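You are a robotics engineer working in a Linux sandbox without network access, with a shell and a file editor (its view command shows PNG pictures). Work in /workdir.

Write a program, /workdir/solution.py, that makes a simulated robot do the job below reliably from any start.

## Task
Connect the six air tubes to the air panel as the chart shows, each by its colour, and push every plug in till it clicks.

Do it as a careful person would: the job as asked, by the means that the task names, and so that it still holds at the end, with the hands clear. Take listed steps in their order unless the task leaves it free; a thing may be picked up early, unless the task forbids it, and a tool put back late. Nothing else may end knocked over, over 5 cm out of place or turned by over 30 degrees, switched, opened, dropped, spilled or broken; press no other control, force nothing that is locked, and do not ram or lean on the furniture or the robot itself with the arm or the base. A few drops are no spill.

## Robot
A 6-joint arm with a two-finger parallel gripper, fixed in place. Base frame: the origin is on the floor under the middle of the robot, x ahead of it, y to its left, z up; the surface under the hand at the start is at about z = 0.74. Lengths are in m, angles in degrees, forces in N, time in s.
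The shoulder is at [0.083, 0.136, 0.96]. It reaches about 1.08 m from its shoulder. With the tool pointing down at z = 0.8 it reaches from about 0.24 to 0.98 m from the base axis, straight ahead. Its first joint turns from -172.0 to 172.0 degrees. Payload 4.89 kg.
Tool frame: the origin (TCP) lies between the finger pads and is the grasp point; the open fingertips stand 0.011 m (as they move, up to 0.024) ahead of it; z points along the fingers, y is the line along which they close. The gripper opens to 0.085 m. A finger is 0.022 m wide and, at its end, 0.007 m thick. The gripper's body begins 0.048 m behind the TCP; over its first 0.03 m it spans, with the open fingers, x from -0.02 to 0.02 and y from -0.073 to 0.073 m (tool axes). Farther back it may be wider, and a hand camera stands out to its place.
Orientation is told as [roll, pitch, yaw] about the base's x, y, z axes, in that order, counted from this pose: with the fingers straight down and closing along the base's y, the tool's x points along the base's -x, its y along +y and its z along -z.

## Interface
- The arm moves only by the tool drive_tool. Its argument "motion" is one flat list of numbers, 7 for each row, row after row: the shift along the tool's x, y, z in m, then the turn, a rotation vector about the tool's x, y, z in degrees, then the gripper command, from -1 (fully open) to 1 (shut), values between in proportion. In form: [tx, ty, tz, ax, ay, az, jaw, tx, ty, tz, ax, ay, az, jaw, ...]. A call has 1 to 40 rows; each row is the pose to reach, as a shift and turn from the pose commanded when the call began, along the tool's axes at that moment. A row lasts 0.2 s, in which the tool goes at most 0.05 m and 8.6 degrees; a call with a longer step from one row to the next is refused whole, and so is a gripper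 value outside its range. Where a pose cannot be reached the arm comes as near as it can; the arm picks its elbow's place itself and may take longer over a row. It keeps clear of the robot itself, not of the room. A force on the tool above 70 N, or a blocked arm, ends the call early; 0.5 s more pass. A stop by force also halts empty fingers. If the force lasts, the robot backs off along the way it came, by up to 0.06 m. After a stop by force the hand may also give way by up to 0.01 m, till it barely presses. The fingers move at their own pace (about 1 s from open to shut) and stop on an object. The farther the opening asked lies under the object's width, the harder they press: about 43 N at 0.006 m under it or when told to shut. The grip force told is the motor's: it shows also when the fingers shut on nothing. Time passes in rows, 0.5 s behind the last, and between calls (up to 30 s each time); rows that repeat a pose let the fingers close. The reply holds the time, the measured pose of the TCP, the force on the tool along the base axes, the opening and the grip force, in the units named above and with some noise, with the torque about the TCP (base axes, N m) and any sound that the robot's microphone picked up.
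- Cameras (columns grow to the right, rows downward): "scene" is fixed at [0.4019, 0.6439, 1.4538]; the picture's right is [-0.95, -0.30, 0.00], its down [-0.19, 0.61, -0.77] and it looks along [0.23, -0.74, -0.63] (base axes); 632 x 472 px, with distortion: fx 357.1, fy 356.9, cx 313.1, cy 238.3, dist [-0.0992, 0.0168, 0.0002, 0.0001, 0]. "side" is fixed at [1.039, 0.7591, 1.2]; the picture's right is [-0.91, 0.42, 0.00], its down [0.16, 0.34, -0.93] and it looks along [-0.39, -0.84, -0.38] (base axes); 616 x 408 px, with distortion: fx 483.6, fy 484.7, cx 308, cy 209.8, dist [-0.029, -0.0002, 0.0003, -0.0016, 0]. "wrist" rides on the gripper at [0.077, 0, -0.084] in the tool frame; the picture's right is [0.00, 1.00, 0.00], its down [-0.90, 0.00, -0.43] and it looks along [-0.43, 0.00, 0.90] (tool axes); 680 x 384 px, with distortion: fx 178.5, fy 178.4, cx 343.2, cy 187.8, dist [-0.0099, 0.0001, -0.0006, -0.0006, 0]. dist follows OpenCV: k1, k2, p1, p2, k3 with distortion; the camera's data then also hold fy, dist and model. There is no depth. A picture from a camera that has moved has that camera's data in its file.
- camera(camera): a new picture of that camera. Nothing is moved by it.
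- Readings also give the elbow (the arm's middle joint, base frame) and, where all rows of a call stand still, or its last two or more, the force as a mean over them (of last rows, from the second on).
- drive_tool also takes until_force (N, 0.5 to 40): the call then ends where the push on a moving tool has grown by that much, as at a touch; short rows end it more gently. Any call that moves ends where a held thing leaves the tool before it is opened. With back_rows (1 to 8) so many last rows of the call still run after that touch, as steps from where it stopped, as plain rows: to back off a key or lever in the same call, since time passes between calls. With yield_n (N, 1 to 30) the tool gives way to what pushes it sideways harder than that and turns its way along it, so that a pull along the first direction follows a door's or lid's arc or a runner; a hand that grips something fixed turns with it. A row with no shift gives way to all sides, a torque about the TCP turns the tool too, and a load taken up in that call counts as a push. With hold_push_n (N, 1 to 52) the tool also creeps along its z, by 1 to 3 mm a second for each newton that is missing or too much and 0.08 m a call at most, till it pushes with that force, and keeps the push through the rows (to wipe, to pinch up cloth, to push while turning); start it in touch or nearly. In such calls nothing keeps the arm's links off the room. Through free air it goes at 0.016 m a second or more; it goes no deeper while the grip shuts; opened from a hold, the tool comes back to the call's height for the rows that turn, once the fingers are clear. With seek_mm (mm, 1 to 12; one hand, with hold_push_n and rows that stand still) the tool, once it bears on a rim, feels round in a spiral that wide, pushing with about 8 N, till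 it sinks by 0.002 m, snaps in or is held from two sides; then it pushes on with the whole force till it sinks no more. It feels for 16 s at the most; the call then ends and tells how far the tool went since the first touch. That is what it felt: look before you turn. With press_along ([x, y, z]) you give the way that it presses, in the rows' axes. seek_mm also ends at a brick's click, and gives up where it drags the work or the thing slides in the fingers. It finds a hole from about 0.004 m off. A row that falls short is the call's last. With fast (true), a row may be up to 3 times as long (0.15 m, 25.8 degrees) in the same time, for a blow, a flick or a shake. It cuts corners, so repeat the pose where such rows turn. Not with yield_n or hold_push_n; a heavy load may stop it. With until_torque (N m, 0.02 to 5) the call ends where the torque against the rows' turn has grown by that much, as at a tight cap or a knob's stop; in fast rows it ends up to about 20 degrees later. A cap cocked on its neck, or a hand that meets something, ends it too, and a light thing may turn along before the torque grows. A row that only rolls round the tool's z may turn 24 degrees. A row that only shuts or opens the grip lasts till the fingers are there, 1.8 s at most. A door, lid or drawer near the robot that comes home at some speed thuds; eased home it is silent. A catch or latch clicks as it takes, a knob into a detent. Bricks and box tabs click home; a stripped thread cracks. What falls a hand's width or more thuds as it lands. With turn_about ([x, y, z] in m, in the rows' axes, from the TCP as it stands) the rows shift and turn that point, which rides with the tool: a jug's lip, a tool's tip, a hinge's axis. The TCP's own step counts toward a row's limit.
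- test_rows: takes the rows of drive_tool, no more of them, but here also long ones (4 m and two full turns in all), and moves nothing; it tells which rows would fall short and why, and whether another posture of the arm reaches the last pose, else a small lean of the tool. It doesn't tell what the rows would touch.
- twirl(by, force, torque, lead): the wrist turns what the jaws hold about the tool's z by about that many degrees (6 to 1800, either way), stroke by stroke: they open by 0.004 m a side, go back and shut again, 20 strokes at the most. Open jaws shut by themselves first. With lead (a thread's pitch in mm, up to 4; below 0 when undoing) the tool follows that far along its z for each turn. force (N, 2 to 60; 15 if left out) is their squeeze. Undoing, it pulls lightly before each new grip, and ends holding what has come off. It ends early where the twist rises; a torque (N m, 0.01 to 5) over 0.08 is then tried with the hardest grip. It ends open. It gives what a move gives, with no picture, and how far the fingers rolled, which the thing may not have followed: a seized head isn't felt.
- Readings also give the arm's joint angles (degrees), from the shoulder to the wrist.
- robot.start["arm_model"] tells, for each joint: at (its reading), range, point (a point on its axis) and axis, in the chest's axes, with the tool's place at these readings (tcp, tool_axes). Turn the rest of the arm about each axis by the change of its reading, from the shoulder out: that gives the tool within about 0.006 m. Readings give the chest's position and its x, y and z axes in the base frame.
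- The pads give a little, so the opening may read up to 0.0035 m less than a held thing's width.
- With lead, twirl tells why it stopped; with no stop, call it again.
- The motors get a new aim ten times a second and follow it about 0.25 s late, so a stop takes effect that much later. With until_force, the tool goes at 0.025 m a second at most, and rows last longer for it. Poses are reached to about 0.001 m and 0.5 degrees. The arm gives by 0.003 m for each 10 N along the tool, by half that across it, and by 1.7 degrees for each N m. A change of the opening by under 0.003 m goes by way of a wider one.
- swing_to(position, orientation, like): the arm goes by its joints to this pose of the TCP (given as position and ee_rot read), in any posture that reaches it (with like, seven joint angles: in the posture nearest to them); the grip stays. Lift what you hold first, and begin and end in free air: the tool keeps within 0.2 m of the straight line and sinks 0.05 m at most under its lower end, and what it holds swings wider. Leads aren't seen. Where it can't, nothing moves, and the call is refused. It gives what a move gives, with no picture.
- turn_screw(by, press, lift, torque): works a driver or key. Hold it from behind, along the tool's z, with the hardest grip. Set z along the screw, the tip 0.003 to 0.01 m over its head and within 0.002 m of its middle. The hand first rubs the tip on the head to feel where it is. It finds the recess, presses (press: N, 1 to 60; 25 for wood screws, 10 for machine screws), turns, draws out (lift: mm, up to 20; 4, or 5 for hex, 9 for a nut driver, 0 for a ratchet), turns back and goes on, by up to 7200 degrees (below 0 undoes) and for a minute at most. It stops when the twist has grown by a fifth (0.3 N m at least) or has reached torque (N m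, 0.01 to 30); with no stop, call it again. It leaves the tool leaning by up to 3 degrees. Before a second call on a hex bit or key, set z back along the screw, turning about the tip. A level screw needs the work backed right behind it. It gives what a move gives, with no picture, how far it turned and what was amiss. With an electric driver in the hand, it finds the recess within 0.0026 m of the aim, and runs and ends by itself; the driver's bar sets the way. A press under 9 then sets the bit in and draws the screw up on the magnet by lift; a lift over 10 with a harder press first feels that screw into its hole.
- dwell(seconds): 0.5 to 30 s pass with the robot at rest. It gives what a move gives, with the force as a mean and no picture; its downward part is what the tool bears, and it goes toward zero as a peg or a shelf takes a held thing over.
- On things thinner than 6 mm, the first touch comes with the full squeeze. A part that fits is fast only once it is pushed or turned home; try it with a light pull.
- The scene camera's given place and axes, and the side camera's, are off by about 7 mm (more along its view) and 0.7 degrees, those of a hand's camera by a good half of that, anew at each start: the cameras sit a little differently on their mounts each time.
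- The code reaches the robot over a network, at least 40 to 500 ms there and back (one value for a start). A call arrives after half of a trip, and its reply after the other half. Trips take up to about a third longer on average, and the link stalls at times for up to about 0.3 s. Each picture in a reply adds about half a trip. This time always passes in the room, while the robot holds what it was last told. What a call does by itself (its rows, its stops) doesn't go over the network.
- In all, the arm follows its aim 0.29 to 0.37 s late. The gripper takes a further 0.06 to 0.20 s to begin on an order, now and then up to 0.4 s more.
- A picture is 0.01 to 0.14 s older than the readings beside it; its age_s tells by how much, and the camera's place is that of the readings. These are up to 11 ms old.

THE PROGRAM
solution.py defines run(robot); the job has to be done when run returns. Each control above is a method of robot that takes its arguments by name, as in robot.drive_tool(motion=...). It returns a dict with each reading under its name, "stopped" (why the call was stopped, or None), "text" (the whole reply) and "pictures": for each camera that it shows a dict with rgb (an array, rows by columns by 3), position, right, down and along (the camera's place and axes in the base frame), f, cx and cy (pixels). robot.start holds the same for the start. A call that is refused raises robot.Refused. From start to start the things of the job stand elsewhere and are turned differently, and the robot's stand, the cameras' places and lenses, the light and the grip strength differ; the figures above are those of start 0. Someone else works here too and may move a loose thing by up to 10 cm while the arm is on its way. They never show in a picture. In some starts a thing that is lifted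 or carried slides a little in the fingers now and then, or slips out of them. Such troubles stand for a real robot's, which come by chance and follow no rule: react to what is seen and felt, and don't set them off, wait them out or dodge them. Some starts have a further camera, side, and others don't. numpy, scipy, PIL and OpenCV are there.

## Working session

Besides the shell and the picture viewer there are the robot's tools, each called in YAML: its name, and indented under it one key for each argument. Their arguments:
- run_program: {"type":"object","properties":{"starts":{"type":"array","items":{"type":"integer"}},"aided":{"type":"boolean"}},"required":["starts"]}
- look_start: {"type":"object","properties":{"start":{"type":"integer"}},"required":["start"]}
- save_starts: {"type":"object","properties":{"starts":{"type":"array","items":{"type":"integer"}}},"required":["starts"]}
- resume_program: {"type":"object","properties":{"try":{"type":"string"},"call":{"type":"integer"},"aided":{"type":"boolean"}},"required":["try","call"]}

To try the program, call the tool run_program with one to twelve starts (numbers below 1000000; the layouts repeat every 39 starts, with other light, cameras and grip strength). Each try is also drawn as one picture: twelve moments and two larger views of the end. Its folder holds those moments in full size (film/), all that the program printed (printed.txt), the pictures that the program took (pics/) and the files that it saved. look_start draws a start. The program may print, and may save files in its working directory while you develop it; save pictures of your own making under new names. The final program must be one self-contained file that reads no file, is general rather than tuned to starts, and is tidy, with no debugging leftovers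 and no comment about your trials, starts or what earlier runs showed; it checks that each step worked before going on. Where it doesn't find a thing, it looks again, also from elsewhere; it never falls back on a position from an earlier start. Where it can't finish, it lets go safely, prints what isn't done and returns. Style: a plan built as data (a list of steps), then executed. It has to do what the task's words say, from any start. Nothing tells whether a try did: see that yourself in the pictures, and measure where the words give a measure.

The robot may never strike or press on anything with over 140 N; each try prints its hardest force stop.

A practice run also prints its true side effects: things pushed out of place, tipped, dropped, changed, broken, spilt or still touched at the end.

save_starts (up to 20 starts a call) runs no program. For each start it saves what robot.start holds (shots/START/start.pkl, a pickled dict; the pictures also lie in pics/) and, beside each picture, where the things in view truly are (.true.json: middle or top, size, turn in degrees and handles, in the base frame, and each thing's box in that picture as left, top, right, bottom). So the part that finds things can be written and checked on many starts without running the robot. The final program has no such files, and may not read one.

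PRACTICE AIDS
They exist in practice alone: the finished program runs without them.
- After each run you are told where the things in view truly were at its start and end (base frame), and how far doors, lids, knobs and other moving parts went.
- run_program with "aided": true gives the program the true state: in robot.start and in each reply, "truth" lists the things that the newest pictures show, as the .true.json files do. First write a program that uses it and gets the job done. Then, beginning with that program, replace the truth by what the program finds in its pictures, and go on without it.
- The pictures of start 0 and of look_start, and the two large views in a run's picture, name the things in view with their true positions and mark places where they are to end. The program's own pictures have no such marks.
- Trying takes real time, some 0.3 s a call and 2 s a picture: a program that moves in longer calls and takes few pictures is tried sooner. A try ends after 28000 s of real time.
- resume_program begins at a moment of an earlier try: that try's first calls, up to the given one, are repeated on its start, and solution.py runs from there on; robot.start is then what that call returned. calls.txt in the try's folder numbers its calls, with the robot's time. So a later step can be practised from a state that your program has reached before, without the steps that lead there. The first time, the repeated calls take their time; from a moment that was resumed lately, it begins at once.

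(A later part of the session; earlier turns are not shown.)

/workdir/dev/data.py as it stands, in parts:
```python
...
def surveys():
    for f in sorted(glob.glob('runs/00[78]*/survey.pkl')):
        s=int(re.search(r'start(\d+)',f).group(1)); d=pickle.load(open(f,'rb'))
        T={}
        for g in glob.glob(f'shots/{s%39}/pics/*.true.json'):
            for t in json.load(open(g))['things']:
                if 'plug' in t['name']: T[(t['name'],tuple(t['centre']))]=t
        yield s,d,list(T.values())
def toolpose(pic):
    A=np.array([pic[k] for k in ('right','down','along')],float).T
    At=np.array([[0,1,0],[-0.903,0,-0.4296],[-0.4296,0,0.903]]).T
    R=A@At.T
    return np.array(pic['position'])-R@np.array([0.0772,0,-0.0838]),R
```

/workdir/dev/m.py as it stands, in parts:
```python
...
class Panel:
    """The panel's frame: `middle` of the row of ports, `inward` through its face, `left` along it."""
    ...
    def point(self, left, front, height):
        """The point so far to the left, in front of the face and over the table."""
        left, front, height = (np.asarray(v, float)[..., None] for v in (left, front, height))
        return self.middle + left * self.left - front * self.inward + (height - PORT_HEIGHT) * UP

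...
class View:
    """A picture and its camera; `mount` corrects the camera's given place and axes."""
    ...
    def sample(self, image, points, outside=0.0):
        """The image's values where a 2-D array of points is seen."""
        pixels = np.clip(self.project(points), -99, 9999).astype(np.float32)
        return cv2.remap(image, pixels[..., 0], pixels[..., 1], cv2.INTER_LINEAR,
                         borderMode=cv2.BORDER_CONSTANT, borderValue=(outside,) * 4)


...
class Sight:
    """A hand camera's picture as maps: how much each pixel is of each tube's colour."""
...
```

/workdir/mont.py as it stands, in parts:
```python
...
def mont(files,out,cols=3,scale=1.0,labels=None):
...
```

View /workdir/view/a.png

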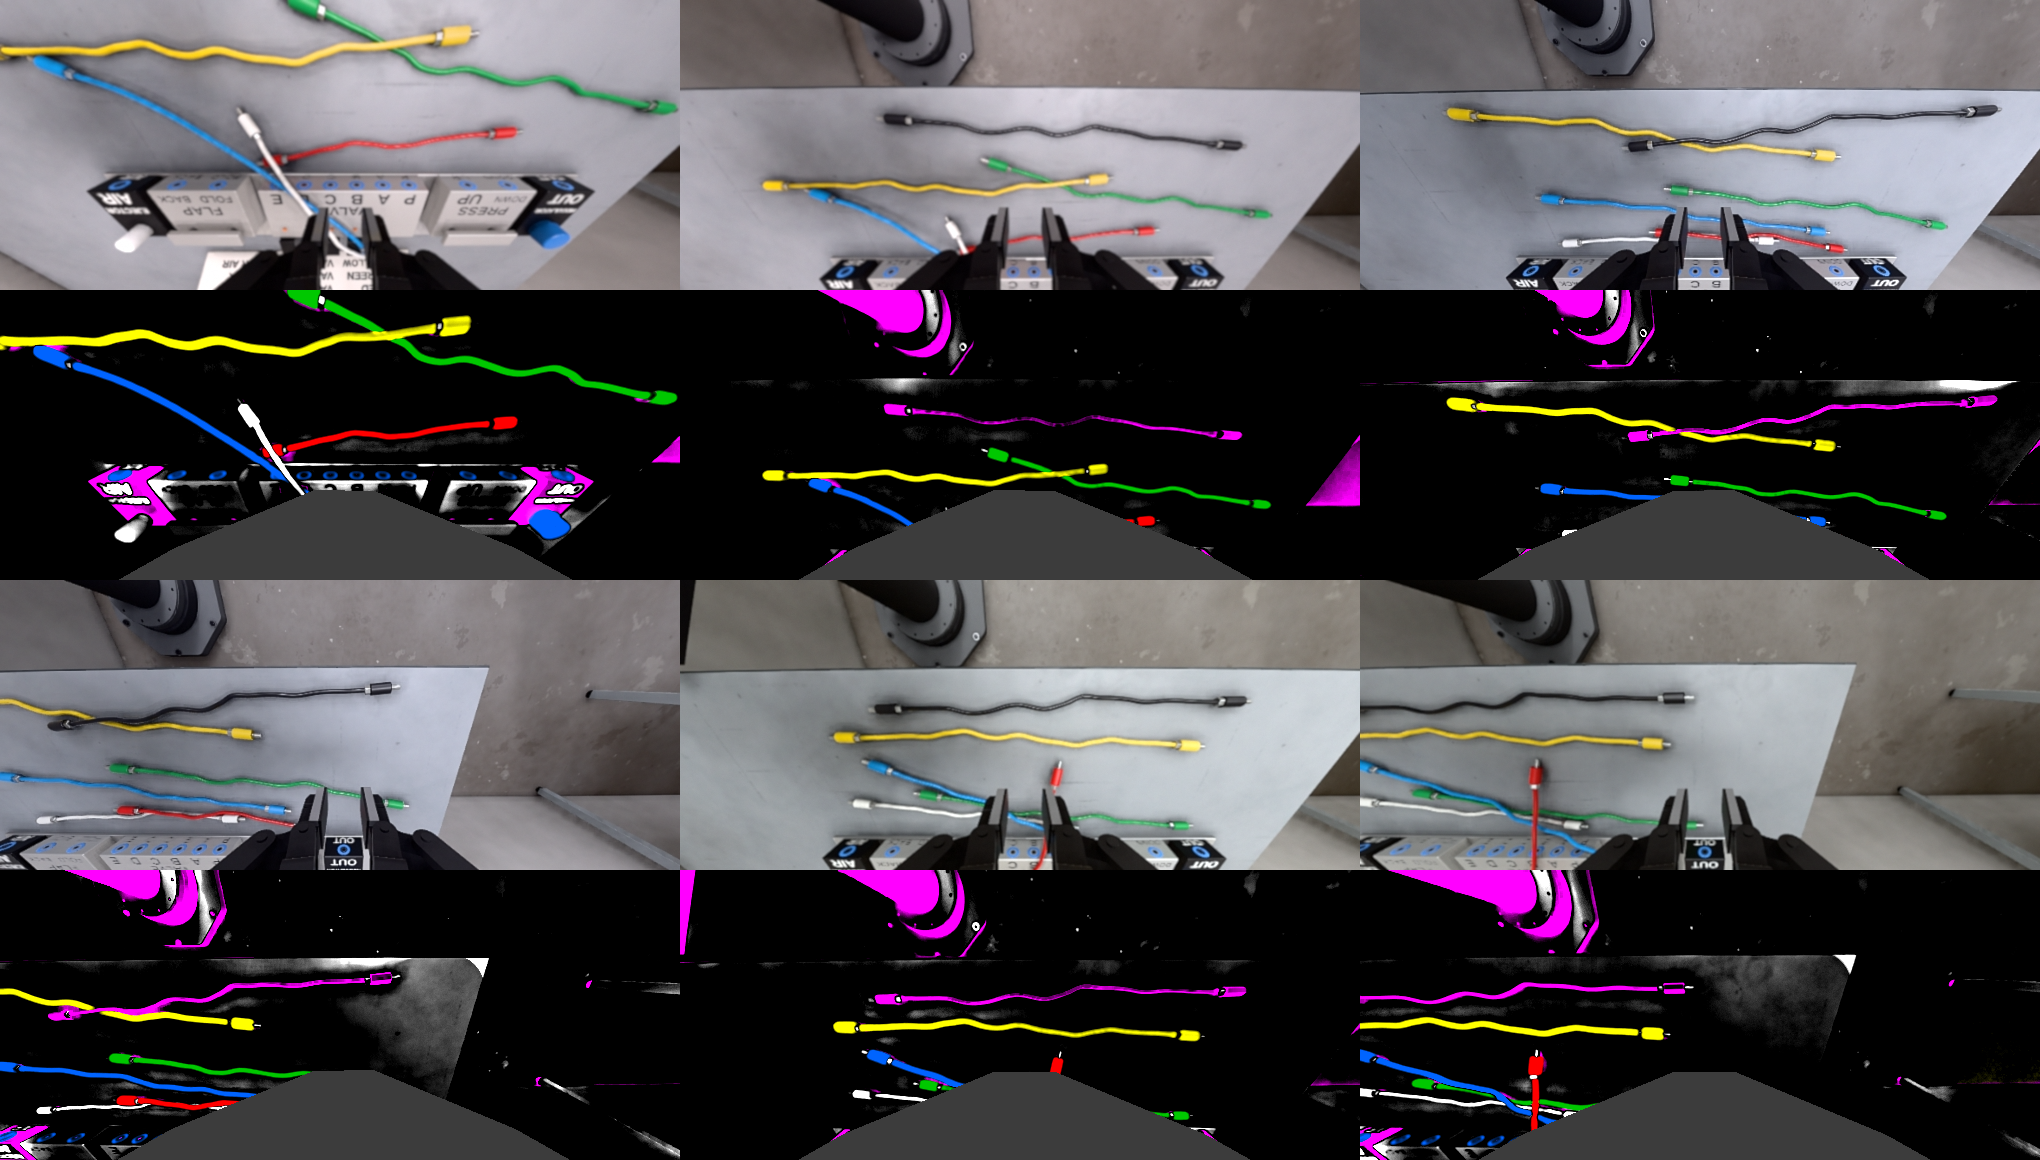

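```bash
cd /workdir; ls; cat dev/p1.py
```

```text
dev
last.sh
mont.py
pics
runs
shots
solution.py
start0
view
"""Connects the six air tubes to the air panel as its chart shows."""
from collections import namedtuple

import cv2
import numpy as np
from scipy.optimize import least_squares
from scipy.spatial.transform import Rotation

# The panel: each port's place along the row, to the left of its middle as one faces it (m).
PORTS = {
    "REGULATOR OUT": 0.3, "PRESS DOWN": 0.2225, "PRESS UP": 0.1675,
    "VALVE P": 0.0875, "VALVE A": 0.0525, "VALVE B": 0.0175,
    "VALVE C": -0.0175, "VALVE D": -0.0525, "VALVE E": -0.0875,
    "FLAP FOLD": -0.1675, "FLAP BACK": -0.2225, "EJECTOR AIR": -0.3,
}
# The chart: each tube's left and right port.
CHART = {
    "black": ("REGULATOR OUT", "VALVE P"),
    "blue": ("PRESS DOWN", "VALVE B"),
    "white": ("PRESS UP", "VALVE A"),
    "red": ("VALVE E", "FLAP FOLD"),
    "green": ("VALVE C", "FLAP BACK"),
    "yellow": ("VALVE D", "EJECTOR AIR"),
}
ROW = np.array(list(PORTS.values()))
TABLE_Z = 0.74
PORT_HEIGHT = 0.035
RING_RADII = (0.005, 0.010)

UP = np.array([0.0, 0.0, 1.0])
TOOL_DOWN = np.diag([-1.0, 1.0, -1.0])
FULL_OPENING = 0.085


class Trouble(Exception):
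    """A step did not work."""


# ---------------------------------------------------------------- geometry

def unit(v):
    return v / np.linalg.norm(v, axis=-1, keepdims=True)


def heading(yaw):
    return np.array([np.cos(np.radians(yaw)), np.sin(np.radians(yaw)), 0.0])


def yaw_of(v):
    return np.degrees(np.arctan2(v[1], v[0]))


def wrap(angle, about=0.0):
    return (angle - about + 180.0) % 360.0 - 180.0 + about


def tool_axes(angles):
    return Rotation.from_euler("xyz", angles, degrees=True).as_matrix() @ TOOL_DOWN


class Panel:
    """The panel's frame: `middle` of the row of ports, `inward` through its face, `left` along it."""

    def __init__(self, middle, yaw):
        self.middle, self.yaw = np.array(middle, float), yaw
        self.inward, self.left = heading(yaw), heading(yaw + 90)
        self.table_z = self.middle[2] - PORT_HEIGHT

    def point(self, left, front, height):
        """The point so far to the left, in front of the face and over the table."""
        left, front, height = (np.asarray(v, float)[..., None] for v in (left, front, height))
        return self.middle + left * self.left - front * self.inward + (height - PORT_HEIGHT) * UP

    def local(self, point):
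        d = np.asarray(point) - self.middle
        return np.stack([d @ self.left, -d @ self.inward, d[..., 2] + PORT_HEIGHT], -1)

    def port(self, name):
        return self.point(PORTS[name], 0.0, PORT_HEIGHT)


class View:
    """A picture and its camera; `mount` corrects the camera's given place and axes."""

    def __init__(self, picture, mount=np.zeros(6)):
        self.picture, self.rgb = picture, picture["rgb"]
        a, _, b = np.linalg.svd(np.array([picture[k] for k in ("right", "down", "along")], float).T)
        self.origin = np.array(picture["position"], float) + a @ b @ mount[:3]
        self.axes = a @ b @ Rotation.from_rotvec(mount[3:]).as_matrix()
        self.focal = np.array([picture["f"], picture.get("fy", picture["f"])])
        self.centre = np.array([picture["cx"], picture["cy"]])
        self.dist = np.array(picture.get("dist", np.zeros(5)), float)

    def project(self, points):
        """Pixels of points; those behind or far beside the camera land outside the picture."""
        q = (np.asarray(points) - self.origin) @ self.axes
        depth = np.maximum(q[..., 2], 1e-3)
        x, y = q[..., 0] / depth, q[..., 1] / depth
        k1, k2, p1, p2, k3 = self.dist
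        r = np.minimum(x * x + y * y, 5.5)
        gain = 1 + r * (k1 + r * (k2 + r * k3))
        u = x * gain + 2 * p1 * x * y + p2 * r + 2 * p2 * np.minimum(x * x, r)
        v = y * gain + 2 * p2 * x * y + p1 * r + 2 * p1 * np.minimum(y * y, r)
        return np.stack([u, v], -1) * self.focal + self.centre

    def rays(self, pixels):
        flat = (np.reshape(pixels, (-1, 1, 2)).astype(float) - self.centre) / self.focal
        flat = cv2.undistortPoints(flat, np.eye(3), self.dist).reshape(-1, 2)
        return unit(np.c_[flat, np.ones(len(flat))] @ self.axes.T)

    def sample(self, image, points, outside=0.0):
        """The image's values where a 2-D array of points is seen."""
        pixels = np.clip(self.project(points), -99, 9999).astype(np.float32)
        return cv2.remap(image, pixels[..., 0], pixels[..., 1], cv2.INTER_LINEAR,
                         borderMode=cv2.BORDER_CONSTANT, borderValue=(outside,) * 4)


# ---------------------------------------------------------------- the arm

class Arm:
    """Moves the tool. Poses are a position and [roll, pitch, yaw], with the yaw counted on past 180."""

    def __init__(self, robot):
        self.robot, self.model = robot, robot.start["arm_model"]
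        self.opening = FULL_OPENING
        self.mount = np.zeros(6)
        self.angles = np.zeros(3)
        self.read(robot.start)
        self.chest = np.array(robot.start["chest position"])
        self.chest_axes = np.array(robot.start["chest axes"]).T

    def read(self, reply):
        self.reply = reply
        self.position = np.array(reply["position"], float)
        self.angles = wrap(np.array(reply["ee_rot"], float), self.angles)
        self.axes = tool_axes(self.angles)
        self.force = np.array(reply.get("mean force", reply["force"]), float)
        self.width = reply["grip_width"]

    def reaches(self, position, angles):
        """Whether the joints take this pose with room to spare (inverse kinematics on the arm's model)."""
        model = self.model
        target = (position - self.chest) @ self.chest_axes
        goal = self.chest_axes.T @ tool_axes(angles)
        axes, points, rest = (np.array(model[k], float) for k in ("axis", "point", "at"))
        low, high = np.array(model["range"], float).T
        spare = np.where(high > low, 4.0, 0.0)
        spare[3] = 16.0
        joints = np.array([yaw_of(target) - 12, 35.0, 0.0, 80.0, 115.0, 90.0, 0.0])
        joints[6] = joints[0] - angles[2]
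        for _ in range(25):
            turn, shift, lines = np.eye(3), np.zeros(3), []
            steps = Rotation.from_rotvec(axes * np.radians(joints - rest)[:, None]).as_matrix()
            for axis, point, step in zip(axes, points, steps):
                lines.append((turn @ axis, turn @ point + shift))
                turn, shift = turn @ step, shift + turn @ (point - step @ point)
            tcp = turn @ model["tcp"] + shift
            twist = Rotation.from_matrix(goal @ (turn @ np.transpose(model["tool_axes"])).T).as_rotvec()
            error = np.r_[target - tcp, 0.3 * twist]
            if np.linalg.norm(error) < 5e-4:
                return True
            spin, through = np.array(lines).transpose(1, 0, 2)
            jacobian = np.c_[np.cross(spin, tcp - through), 0.3 * spin].T
            change = np.linalg.solve(jacobian.T @ jacobian + 1e-4 * np.eye(7), jacobian.T @ error)
            joints = np.clip(joints + np.clip(np.degrees(change), -20, 20), low + spare, high - spare)
        return False

    def drive(self, poses, **options):
        """Runs one row for each pose, in as many calls as that takes; False if it was stopped."""
        jaw = float(np.clip(1 - 2 * self.opening / FULL_OPENING, -1, 1))
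        origin, axes = self.position, self.axes
        for first in range(0, len(poses), 40):
            rows = []
            for position, angles in poses[first:first + 40]:
                turn = Rotation.from_matrix(axes.T @ tool_axes(angles)).as_rotvec(degrees=True)
                rows += [*(position - origin) @ axes, *turn, jaw]
            reply = self.robot.drive_tool(motion=[float(v) for v in rows], **options)
            origin, axes, self.angles = position, tool_axes(angles), np.array(angles, float)
            self.read(reply)
            if reply["stopped"]:
                return False
        return True

    def follow(self, waypoints, step=0.04, turn=7.5, rest=1, **options):
        """Goes through the waypoints in straight lines and stays `rest` rows at the last."""
        poses = [(self.position, self.angles)]
        for position, angles in waypoints:
            start, begin = poses[-1]
            swing = np.asarray(angles) - begin
            degrees = np.hypot(swing[1], abs(swing[0]) + abs(swing[2]))
            count = max(1, int(np.ceil(max(np.linalg.norm(position - start) / step, degrees / turn))))
            poses += [(start + (position - start) * k / count, begin + swing * k / count)
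                      for k in range(1, count + 1)]
        return self.drive(poses[1:] + poses[-1:] * rest, **options)

    def move(self, position, angles=None, **options):
        return self.follow([(position, self.angles if angles is None else angles)], **options)

    def shift(self, by, **options):
        return self.move(self.position + by, **options)

    def grip(self, opening):
        self.opening = opening
        self.drive([(self.position, self.angles)])

    def look(self, camera="wrist"):
        picture = self.robot.camera(camera=camera)["pictures"][camera]
        return View(picture, self.mount if camera == "wrist" else np.zeros(6))

    def look_from(self, position, angles):
        """A picture from this pose, or from the nearest place towards the robot that the arm reaches."""
        position = np.array(position, float)
        while not self.reaches(position, angles) and np.hypot(*position[:2]) > 0.45:
            position -= 0.02 * heading(yaw_of(position))
        self.move(position, angles, rest=2)
        return self.look()


# ---------------------------------------------------------------- finding the panel

def balanced(rgb):
    """The picture without its colour cast; most of the room is grey."""
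    image = rgb.astype(np.float32)
    pixels = image[::4, ::4].reshape(-1, 3)
    grey = np.median(pixels[(pixels.min(1) > 40) & (pixels.max(1) < 250)], axis=0)
    return image * (grey.mean() / grey).astype(np.float32)


def blueness(rgb):
    image = balanced(rgb)
    return np.clip(image[..., 2] - image[..., 0], 0, None)


def floor_plan(middle, half, cell, z):
    """A square of points at height z."""
    y, x = np.meshgrid(*[np.arange(-half, half, cell)] * 2, indexing="ij")
    return np.stack([middle[0] + x, middle[1] + y, np.full_like(x, z)], -1)


def guess_panel(views):
    """A rough panel from where the pictures agree on the red, green and yellow tubes before it."""
    grid = floor_plan((0.3, 0.0), 1.0, 0.004, TABLE_Z + 0.005)
    votes = np.zeros(grid.shape[:2] + (3,))
    for view in views:
        r, g, b = np.moveaxis(balanced(view.rgb), -1, 0)
        tints = np.stack([r - np.maximum(g, b), g - np.maximum(r, b), np.minimum(r, g) - b], -1)
        strong = (tints > np.array([0.4, 0.2, 0.3]) * (np.maximum(r, g) + 25)[..., None]).astype(np.float32)
        votes += cv2.dilate(view.sample(strong, grid), np.ones((7, 7))) > 0.3
    votes[np.hypot(grid[..., 0], grid[..., 1]) > 1.15] = 0
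    weight = (votes >= max(1, min(2, votes.max()))).sum(-1).astype(np.float32)
    if weight.sum() < 50:
        return None
    crowd = cv2.GaussianBlur(weight, (0, 0), 25)
    peak = grid[np.unravel_index(crowd.argmax(), crowd.shape)]
    points = grid[(weight > 0) & (np.linalg.norm(grid - peak, axis=-1) < 0.35)]
    middle = points.mean(0)
    across = np.r_[np.linalg.eigh(np.cov(points[:, :2].T))[1][:, 0], 0.0]
    across *= np.sign(across @ middle)
    return Panel(np.r_[middle[:2], TABLE_Z + PORT_HEIGHT] + 0.11 * across, yaw_of(across))


def match_panel(view, guess):
    """The panel whose row of blue rings fits the picture best, and how many rings are seen there."""
    cell, blue = 0.003, blueness(view.rgb)
    front, left = np.meshgrid(np.arange(-0.3, 0.3, cell), np.arange(-0.6, 0.6, cell), indexing="ij")
    best = (-1.0, None)
    for yaw in guess.yaw + np.arange(-60, 60.1, 1.0):
        frame = Panel(guess.middle, yaw)
        plan = cv2.blur(view.sample(blue, frame.point(left, front, PORT_HEIGHT)), (3, 3))
        spots = np.clip((plan - np.maximum(np.roll(plan, 6, 1), np.roll(plan, -6, 1))) / 15, 0, 1)
        score = cv2.blur(sum(np.roll(spots, -round(u / cell), 1) for u in ROW), (2, 2), anchor=(0, 0))
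        at = np.unravel_index(score.argmax(), score.shape)
        if score[at] > best[0]:
            best = (score[at], Panel(frame.point(left[at] + cell / 2, front[at] + cell / 2, PORT_HEIGHT), yaw))
    return best[1], best[0]


def find_rings(view, panel, reach):
    """(port number, pixel) of each whole ring that is seen within `reach` of where it should be."""
    cell, blue, found = 0.0005, blueness(view.rgb), []
    radius = cell * np.hypot(*np.mgrid[-27:28, -27:28])
    pattern = cv2.GaussianBlur(((radius > RING_RADII[0]) & (radius < RING_RADII[1])).astype(np.float32), (0, 0), 2)
    span = round(reach / cell)
    up, left = cell * np.mgrid[-27 - span:28 + span, -27 - span:28 + span]
    for number, u in enumerate(ROW):
        ray = panel.point(u, 0, PORT_HEIGHT) - view.origin
        if ray @ panel.inward < 0.33 * np.linalg.norm(ray):
            continue
        patch = view.sample(blue, panel.point(u + left, 0, PORT_HEIGHT + up))
        match = cv2.matchTemplate(patch, pattern, cv2.TM_CCOEFF_NORMED)
        i, j = np.unravel_index(match.argmax(), match.shape)
        if match[i, j] < 0.72 or patch.max() < 15 or not (0 < i < 2 * span and 0 < j < 2 * span):
            continue
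        di, dj = ((a - c) / (2 * (a - 2 * b + c)) for a, b, c in (match[i - 1:i + 2, j], match[i, j - 1:j + 2]))
        centre = panel.point(u + (j + dj - span) * cell, 0, PORT_HEIGHT + (i + di - span) * cell)
        found.append((number, view.project(centre)))
    return found


def fit_panel(pictures, panel, mount, reach):
    """Fits the panel and the hand camera's mount to the rings; also gives each ring's error in pixels."""
    rings = [find_rings(View(picture, mount), panel, reach) for picture in pictures]
    seen = [(picture, *map(np.array, zip(*found))) for picture, found in zip(pictures, rings) if found]
    if not seen:
        raise Trouble("no ports are seen")
    usual = np.r_[np.zeros(6), TABLE_Z + PORT_HEIGHT]
    spread = np.array([0.006, 0.006, 0.008, 0.01, 0.01, 0.01, 0.01])

    def errors(x):
        ports = Panel(x[6:9], x[9]).point(ROW, 0, PORT_HEIGHT)
        pixels = [(View(picture, x[:6]).project(ports[numbers]) - at).ravel() for picture, numbers, at in seen]
        return np.concatenate(pixels + [0.2 * (np.r_[x[:6], x[8]] - usual) / spread])

    fit = least_squares(errors, np.r_[mount, panel.middle, panel.yaw], loss="soft_l1", f_scale=0.3,
                        x_scale=[1e-3] * 9 + [0.1])
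    return Panel(fit.x[6:9], fit.x[9]), fit.x[:6], np.hypot(*fit.fun[:-7].reshape(-1, 2).T)


def locate_panel(arm, views):
    """Finds the panel to a centimetre, looking from more places if the first doesn't show it."""
    high = max(arm.position[2], TABLE_Z + 0.34)
    bearings = [0, -45, 45, -90, 90]
    places = [(0, 0.22, 0), (0.12, 0.25, -20), (-0.12, 0.25, 20), (0, 0.3, 45), (0, 0.3, -45)]
    while bearings and places:
        guess = guess_panel(views)
        if guess is None:
            bearing = bearings.pop(0)
            views.append(arm.look_from(0.5 * heading(bearing) + high * UP, (0, 0, bearing)))
            continue
        left, front, turn = places.pop(0)
        spot, angles = guess.point(left, front, 0.2), (0, -5, guess.yaw + turn)
        arm.move(np.r_[spot[:2], max(arm.position[2], spot[2])], angles, rest=0)
        views.append(arm.look_from(spot, angles))
        panel, rings = match_panel(views[-1], guess)
        if rings >= 7.0:
            return panel
    raise Trouble("the panel is not seen")


def calibrate(arm, panel):
    """Measures the panel and the hand camera's mount together, from views at many angles."""
    # left, front, height, roll, pitch, turn
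    stations = [(0.0, 0.13, 0.13, 0, -30, 0), (0.17, 0.1, 0.13, 15, -20, 35), (0.2, 0.09, 0.12, 0, 0, -30),
                (0.05, 0.15, 0.13, 0, 0, -80), (-0.2, 0.1, 0.13, -15, -20, -35), (-0.2, 0.09, 0.12, 0, 0, 30),
                (-0.05, 0.15, 0.13, 0, 0, 80)]
    pictures = []
    for extra in (0.0, 0.03, -0.03):
        for left, front, height, roll, pitch, turn in stations:
            view = arm.look_from(panel.point(left + extra, front, height), (roll, pitch, panel.yaw + turn))
            pictures.append(view.picture)
            panel, arm.mount, errors = fit_panel(pictures, panel, arm.mount, 0.016)
        for reach in (0.006, 0.003):
            panel, arm.mount, errors = fit_panel(pictures, panel, arm.mount, reach)
        if (errors < 0.6).sum() >= 28 and np.median(errors) < 0.4:
            return panel
    raise Trouble("the ports can't be measured")
```

```bash
cd /workdir; cat dev/p2.py; cat dev/mk.py dev/data.py dev/t5.py dev/t6.py; cat mont.py last.sh; ls runs
```

```text
# ---------------------------------------------------------------- finding the plugs

COLOURS = list(CHART)
SLEEVE_RADIUS, SLEEVE_HALF, TIP_END, NUT_END = 0.007, 0.013, 0.025, 0.019
LOOK_OPENING = 0.024

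# A plug: the middle of its sleeve, the way its tip points and how well it fits the pictures.
Plug = namedtuple("Plug", "colour centre axis fit")


def ramp(value, low, high):
    return np.clip((value - low) / (high - low), 0, 1)


class Sight:
    """A hand camera's picture as maps: how much each pixel is of each tube's colour."""

    def __init__(self, view, panel, tool_position, tool_axes_now):
        self.view = view
        image = view.rgb.astype(np.float32)
        outline = [(x, side * y, z) for side in (1, -1)
                   for x, y, z in ((0.013, 0.022, 0.027), (0.016, 0.075, -0.03), (0.02, 0.09, -0.07))]
        corners = view.project(tool_position + np.array(outline) @ tool_axes_now.T)
        self.open = np.ones(image.shape[:2], np.float32)
        cv2.fillConvexPoly(self.open, cv2.convexHull(corners.astype(np.int32)), 0)
        left, front = np.meshgrid(np.arange(-0.4, 0.4, 0.005), np.arange(0.02, 0.23, 0.005))
        table = view.sample(np.dstack([image, self.open]), panel.point(left, front, 0)).reshape(-1, 4)
        table = table[table[:, 3] > 0.99, :3]
        image /= np.median(table if len(table) > 50 else image.reshape(-1, 3), axis=0) + 1
        r, g, b = np.moveaxis(image, -1, 0)
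        most, least = image.max(-1), image.min(-1)
        ground = cv2.medianBlur(np.uint8(np.clip(g, 0.6, 1.3) * 100), 41).astype(np.float32) / 100
        matt = cv2.morphologyEx(most, cv2.MORPH_OPEN, np.ones((3, 3)))
        maps = {
            "red": ramp((r - np.maximum(g, b)) / (most + 0.3), 0.12, 0.38),
            "green": ramp((g - np.maximum(r, b)) / (most + 0.3), 0.06, 0.24),
            "blue": ramp(np.minimum(b - r, 4 * (b - g)) / (most + 0.3), 0.15, 0.45),
            "yellow": ramp(np.minimum(np.minimum(r, g) - b, 3 * (g - 0.55 * r)) / (most + 0.3), 0.12, 0.36),
            "white": ramp(least / ground, 1.05, 1.35) * ramp(least / (most + 0.01), 0.7, 0.82),
            "black": ramp(matt / ground, 0.6, 0.35) * ramp(most - least, 0.3, 0.15),
        }
        self.maps = np.dstack([maps[colour] * self.open for colour in COLOURS]).astype(np.float32)
        self.layers = {colour: np.dstack([self.maps[..., k], np.delete(self.maps, k, -1).max(-1), self.open])
                       for k, colour in enumerate(COLOURS)}


def plug_pattern():
    """Spots on and round a plug's outline: along, across (mm), the radius that lengthens them
    in a slanting view, and a weight that is positive where the plug's colour has to be."""
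    spots = [(s, t, 0, 1.0) for s in (-10, -3.5, 3.5, 10) for t in (-6, -4, 0, 4, 6)]
    spots += [(s, t, 0, -1.0) for s in (-10, -3.5, 3.5, 10) for t in (-10, -8, 8, 10)]
    for end in (-1, 1):
        spots += [(12 * end, t, 5.4 * end, 1.0) for t in (-4.5, 4.5)]
        spots += [(s * end, t, 5.4 * end, -1.0) for s in (14, 16) for t in (-4.5, 4.5)]
    spots += [(s, 0, 7, -1.0) for s in (16, 21)] + [(s, 0, 3, -2.0) for s in (30, 35, 40)] + [(-16, 0, -6, -1.0)]
    spots += [(-s, t, -5, 1.2) for s in (22, 27, 32) for t in (-1.5, 1.5)]
    spots += [(-s, t, -5, -0.7) for s in (22, 27, 32) for t in (-6, 6)]
    along, across, bulge, weight = np.array(spots).T
    weight = np.where(weight > 0, weight / weight[weight > 0].sum(), weight / -weight[weight < 0].sum())
    return along / 1000, across / 1000, bulge / 1000, weight


PLUG_PATTERN = plug_pattern()


def plug_fit(sights, colour, centres, axes):
    """How well plugs at these places fit the pictures (1 at best, 0 for nothing there)."""
    along, across, bulge, weight = PLUG_PATTERN
    total, trust, count = (np.zeros(len(centres)) for _ in range(3))
    for sight in sights:
        ray = centres - sight.view.origin
        distance = np.linalg.norm(ray, axis=1)
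        side = np.cross(axes, ray / distance[:, None])
        sine = np.maximum(np.linalg.norm(side, axis=1), 0.2)
        stretch = along + bulge * np.sqrt(np.maximum(1 / sine ** 2 - 1, 0))[:, None]
        points = centres[:, None] + stretch[..., None] * axes[:, None] + across[:, None] * (side / sine[:, None])[:, None]
        own, other, seen = np.moveaxis(sight.view.sample(sight.layers[colour], points), -1, 0)
        own = own + 0.35 * other * (1 - own) * (weight > 0)
        visible = ramp(seen.mean(1), 0.85, 1.0) * ramp(sine, 0.35, 0.55)
        share = visible * (sine / distance) ** 2
        total, trust, count = total + share * (own @ weight), trust + share, count + visible
    return total / (trust + 1e-9) * ramp(count, 0, min(1.5, len(sights)))


def refine_plug(sights, panel, plug, reach=0.004, swing=0.25):
    """The best fitting plug near this one. It can't be in the table and is likelier to lie flat on it."""
    random = np.random.default_rng(0)
    centre, axis = plug.centre, plug.axis
    for scale in 0.72 ** np.arange(9):
        centres = centre + reach * scale * random.normal(size=(160, 3))
        axes = unit(axis + swing * scale * random.normal(size=(160, 3)))
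        centres[0], axes[0] = centre, axis
        lift = centres[:, 2] - panel.table_z - SLEEVE_RADIUS
        afloat = np.minimum(np.hypot(lift / 0.006, axes[:, 2] / 0.25), 1)
        value = plug_fit(sights, plug.colour, centres, axes) - 0.02 * afloat
        best = np.argsort(-value)[:10]
        centre, axis = centres[best].mean(0), unit(axes[best].mean(0))
    return Plug(plug.colour, centre, axis, plug_fit(sights, plug.colour, centre[None], axis[None])[0])


def thick_spots(sights, panel, colour):
    """Points in space where all pictures show a patch of this colour as thick as a sleeve."""
    heights = panel.table_z + np.r_[np.arange(-0.17, 0.0, 0.005), np.arange(0.001, 0.1, 0.003)]
    thickness, lines = [], []
    for sight in sights:
        view, mask = sight.view, np.uint8(sight.layers[colour][..., 0] > 0.45)
        radius = cv2.distanceTransform(mask, cv2.DIST_L2, cv2.DIST_MASK_PRECISE)
        thickness.append(np.dstack([radius, sight.open]))
        smooth = cv2.GaussianBlur(radius, (0, 0), 1.5)
        rows, columns = np.nonzero((smooth == cv2.dilate(smooth, np.ones((7, 7)))) & (radius >= 2))
        if len(rows):
            rays = view.rays(np.c_[columns, rows])
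            rays = rays[rays[:, 2] < -0.25]
            lines.append(view.origin + rays[:, None] * ((heights - view.origin[2]) / rays[:, 2:])[..., None])
    points = np.concatenate(lines) if lines else []
    if not len(points):
        return []
    total, count = np.zeros(points.shape[:2]), np.zeros(points.shape[:2])
    for sight, image in zip(sights, thickness):
        radius, seen = np.moveaxis(sight.view.sample(image, points), -1, 0)
        radius = radius * ((points - sight.view.origin) @ sight.view.axes[:, 2]) / sight.view.focal[0]
        total += ramp(radius, 0.002, 0.0065) * (radius < 0.013) * (seen > 0.99)
        count += seen > 0.99
    left, front, height = np.moveaxis(panel.local(points), -1, 0)
    possible = (count >= 2) & (abs(left) < 0.65) & (front < 0.45) & ((height > 0) | (front > 0.2))
    possible &= (front > 0.005) | (abs(left) > 0.36)
    value = possible * (total / (count + 0.5) + 0.1 * (abs(height - SLEEVE_RADIUS) < 0.005))
    points, value = points[np.arange(len(points)), value.argmax(1)], value.max(1)
    spots = []
    for k in np.argsort(-value):
        if value[k] > 0.4 and all(np.linalg.norm(points[k] - spot) > 0.012 for spot in spots):
            spots.append(points[k])
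    return spots[:12]


def find_plugs(sights, panel, colour):
    """The plugs of this colour that are seen before the panel, the best first."""
    yaw, pitch = (np.radians(a).ravel() for a in np.meshgrid(np.arange(0, 360, 12), (-75, -55, -36, -18, 0, 18, 36)))
    ways = np.c_[np.cos(yaw) * np.cos(pitch), np.sin(yaw) * np.cos(pitch), np.sin(pitch)]
    found = []
    for spot in thick_spots(sights, panel, colour):
        centres = np.concatenate([spot + slide * ways for slide in (-0.005, 0, 0.005)])
        axes = np.tile(ways, (3, 1))
        value = plug_fit(sights, colour, centres, axes) - 0.05 * abs(axes[:, 2])
        best = value.argmax()
        if value[best] > 0.3:
            found.append(refine_plug(sights, panel, Plug(colour, centres[best], axes[best], 0)))
    plugs = []
    for plug in sorted(found, key=lambda plug: -plug.fit):
        if all(np.linalg.norm(plug.centre - other.centre) > 0.018 for other in plugs):
            plugs.append(plug)
    return plugs
open('dev/m.py','w').write(open('dev/p1.py').read()+open('dev/p2.py').read())
import glob,pickle,json,re,numpy as np
def surveys():
    for f in sorted(glob.glob('runs/00[78]*/survey.pkl')):
        s=int(re.search(r'start(\d+)',f).group(1)); d=pickle.load(open(f,'rb'))
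        T={}
        for g in glob.glob(f'shots/{s%39}/pics/*.true.json'):
            for t in json.load(open(g))['things']:
                if 'plug' in t['name']: T[(t['name'],tuple(t['centre']))]=t
        yield s,d,list(T.values())
def toolpose(pic):
    A=np.array([pic[k] for k in ('right','down','along')],float).T
    At=np.array([[0,1,0],[-0.903,0,-0.4296],[-0.4296,0,0.903]]).T
    R=A@At.T
    return np.array(pic['position'])-R@np.array([0.0772,0,-0.0838]),R
import sys,time; sys.path.insert(0,'dev')
from m import *; from data import *
E=[]
for s,d,T in surveys():
    P=Panel(d['middle'],d['yaw']); t0=time.time()
    S=[Sight(View(p,d['mount']),P,*toolpose(p)) for p in d['views']]
    out=[]
    for c in COLOURS:
        pl=find_plugs(S,P,c); tt=[t for t in T if t['name']==c+' plug']; o=[]
        for k,p in enumerate(pl[:3]):
            e=[(np.array(t['centre'])-p.centre-0.003*p.axis,t) for t in tt]
            e=min(e,key=lambda x:np.linalg.norm(x[0])) if e else None
            if e and np.linalg.norm(e[0])<0.012:
                tl=abs(np.degrees(np.arcsin(p.axis[2])))-abs(e[1]['tilt']-90)
                E.append([COLOURS.index(c),e[0]@p.axis*1000,e[0]@np.cross(UP,p.axis)*1000,e[0][2]*1000,tl,p.fit]); o.append('%.2f'%p.fit+('(%.0fmm %.0f°)'%(np.linalg.norm(e[0])*1000,tl) if np.linalg.norm(e[0])>0.0025 or abs(tl)>6 else ''))
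            else: o.append('%.2f'%p.fit+('X' if tt else ''))
        out.append(c[:3]+' '+' '.join(o))
    print(s,' | '.join(out),'%.1fs'%(time.time()-t0))
E=np.array(E)
for k in range(5): print(COLOURS[k],np.median(E[E[:,0]==k],0).round(1),E[E[:,0]==k].std(0).round(1))
import sys,time; sys.path.insert(0,'dev'); sys.path.insert(0,'.')
from m import *; from data import *; from mont import mont
PAL=np.array([[255,0,255],[255,100,0],[255,255,255],[0,0,255],[0,200,0],[0,255,255]],np.float32)
ims=[]
for s,d,T in surveys():
    if s not in (8,38,5): continue
    P=Panel(d['middle'],d['yaw'])
    for i in ((4,3) if s!=5 else (1,4)):
        p=d['views'][i]; S=Sight(View(p,d['mount']),P,*toolpose(p))
        ims.append(np.vstack([p['rgb'][:290,:,::-1],np.uint8(np.clip(S.maps@PAL+(1-S.open[...,None])*60,0,255))[:290]]))
mont(ims,'view/a.png',cols=3)
import cv2,sys,numpy as np
def mont(files,out,cols=3,scale=1.0,labels=None):
    ims=[cv2.imread(f) if isinstance(f,str) else f for f in files]
    h=max(i.shape[0] for i in ims);w=max(i.shape[1] for i in ims)
    rows=(len(ims)+cols-1)//cols
    M=np.zeros((rows*h,cols*w,3),np.uint8)
    for k,i in enumerate(ims):
        i=i.copy()
        if labels: cv2.putText(i,str(labels[k]),(3,16),0,0.55,(255,0,255),2)
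        M[k//cols*h:k//cols*h+i.shape[0],k%cols*w:k%cols*w+i.shape[1]]=i
    if scale!=1: M=cv2.resize(M,None,fx=scale,fy=scale,interpolation=cv2.INTER_AREA if scale<1 else cv2.INTER_CUBIC)
    cv2.imwrite(out,M)
ls -d runs/* | sort | tail -1
003_start0
004_start0
005_start0
006_start0
007_start0
007_start1
007_start10
007_start11
007_start2
007_start3
007_start4
007_start5
007_start6
007_start7
007_start8
007_start9
008_start13
008_start15
008_start24
008_start25
008_start29
008_start38
```

View /workdir/start0/pics/000_scene.png

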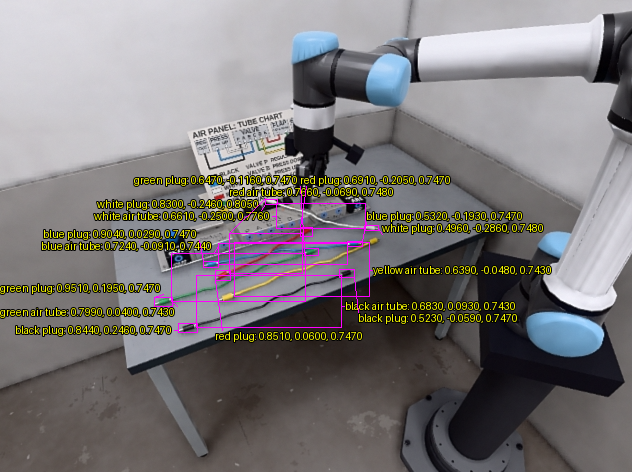

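```bash
cd /workdir; cat > dev/t7.py <<'E'
import sys; sys.path.insert(0,'dev'); sys.path.insert(0,'.')
from m import *; from data import *; from mont import mont
ims=[];L=[]
for s,d,T in surveys():
    if s not in (0,2,5,13,25,38): continue
    P=Panel(d['middle'],d['yaw'])
    front,left=np.meshgrid(np.arange(-0.1,0.33,0.001),np.arange(0.48,-0.48,-0.001),indexing='ij')
    pts=P.point(left,front,0.005)
    acc=np.zeros(pts.shape);W=np.zeros(pts.shape[:2])
    for p in d['views']:
        v=View(p,d['mount']); S=Sight(v,P,*toolpose(p))
        im=v.sample(np.dstack([p['rgb'].astype(np.float32),S.open]),pts)
        w=(im[...,3]>0.99)/np.linalg.norm(pts-v.origin,axis=-1)**20
        acc+=im[...,:3]*w[...,None];W+=w
    ims.append(np.uint8(acc/(W[...,None]+1e-9))[...,::-1]);L.append(s)
mont(ims,'view/a.png',cols=2,labels=L)
E
python3 dev/mk.py; python3 dev/t7.py
```

```text
(no output)
```

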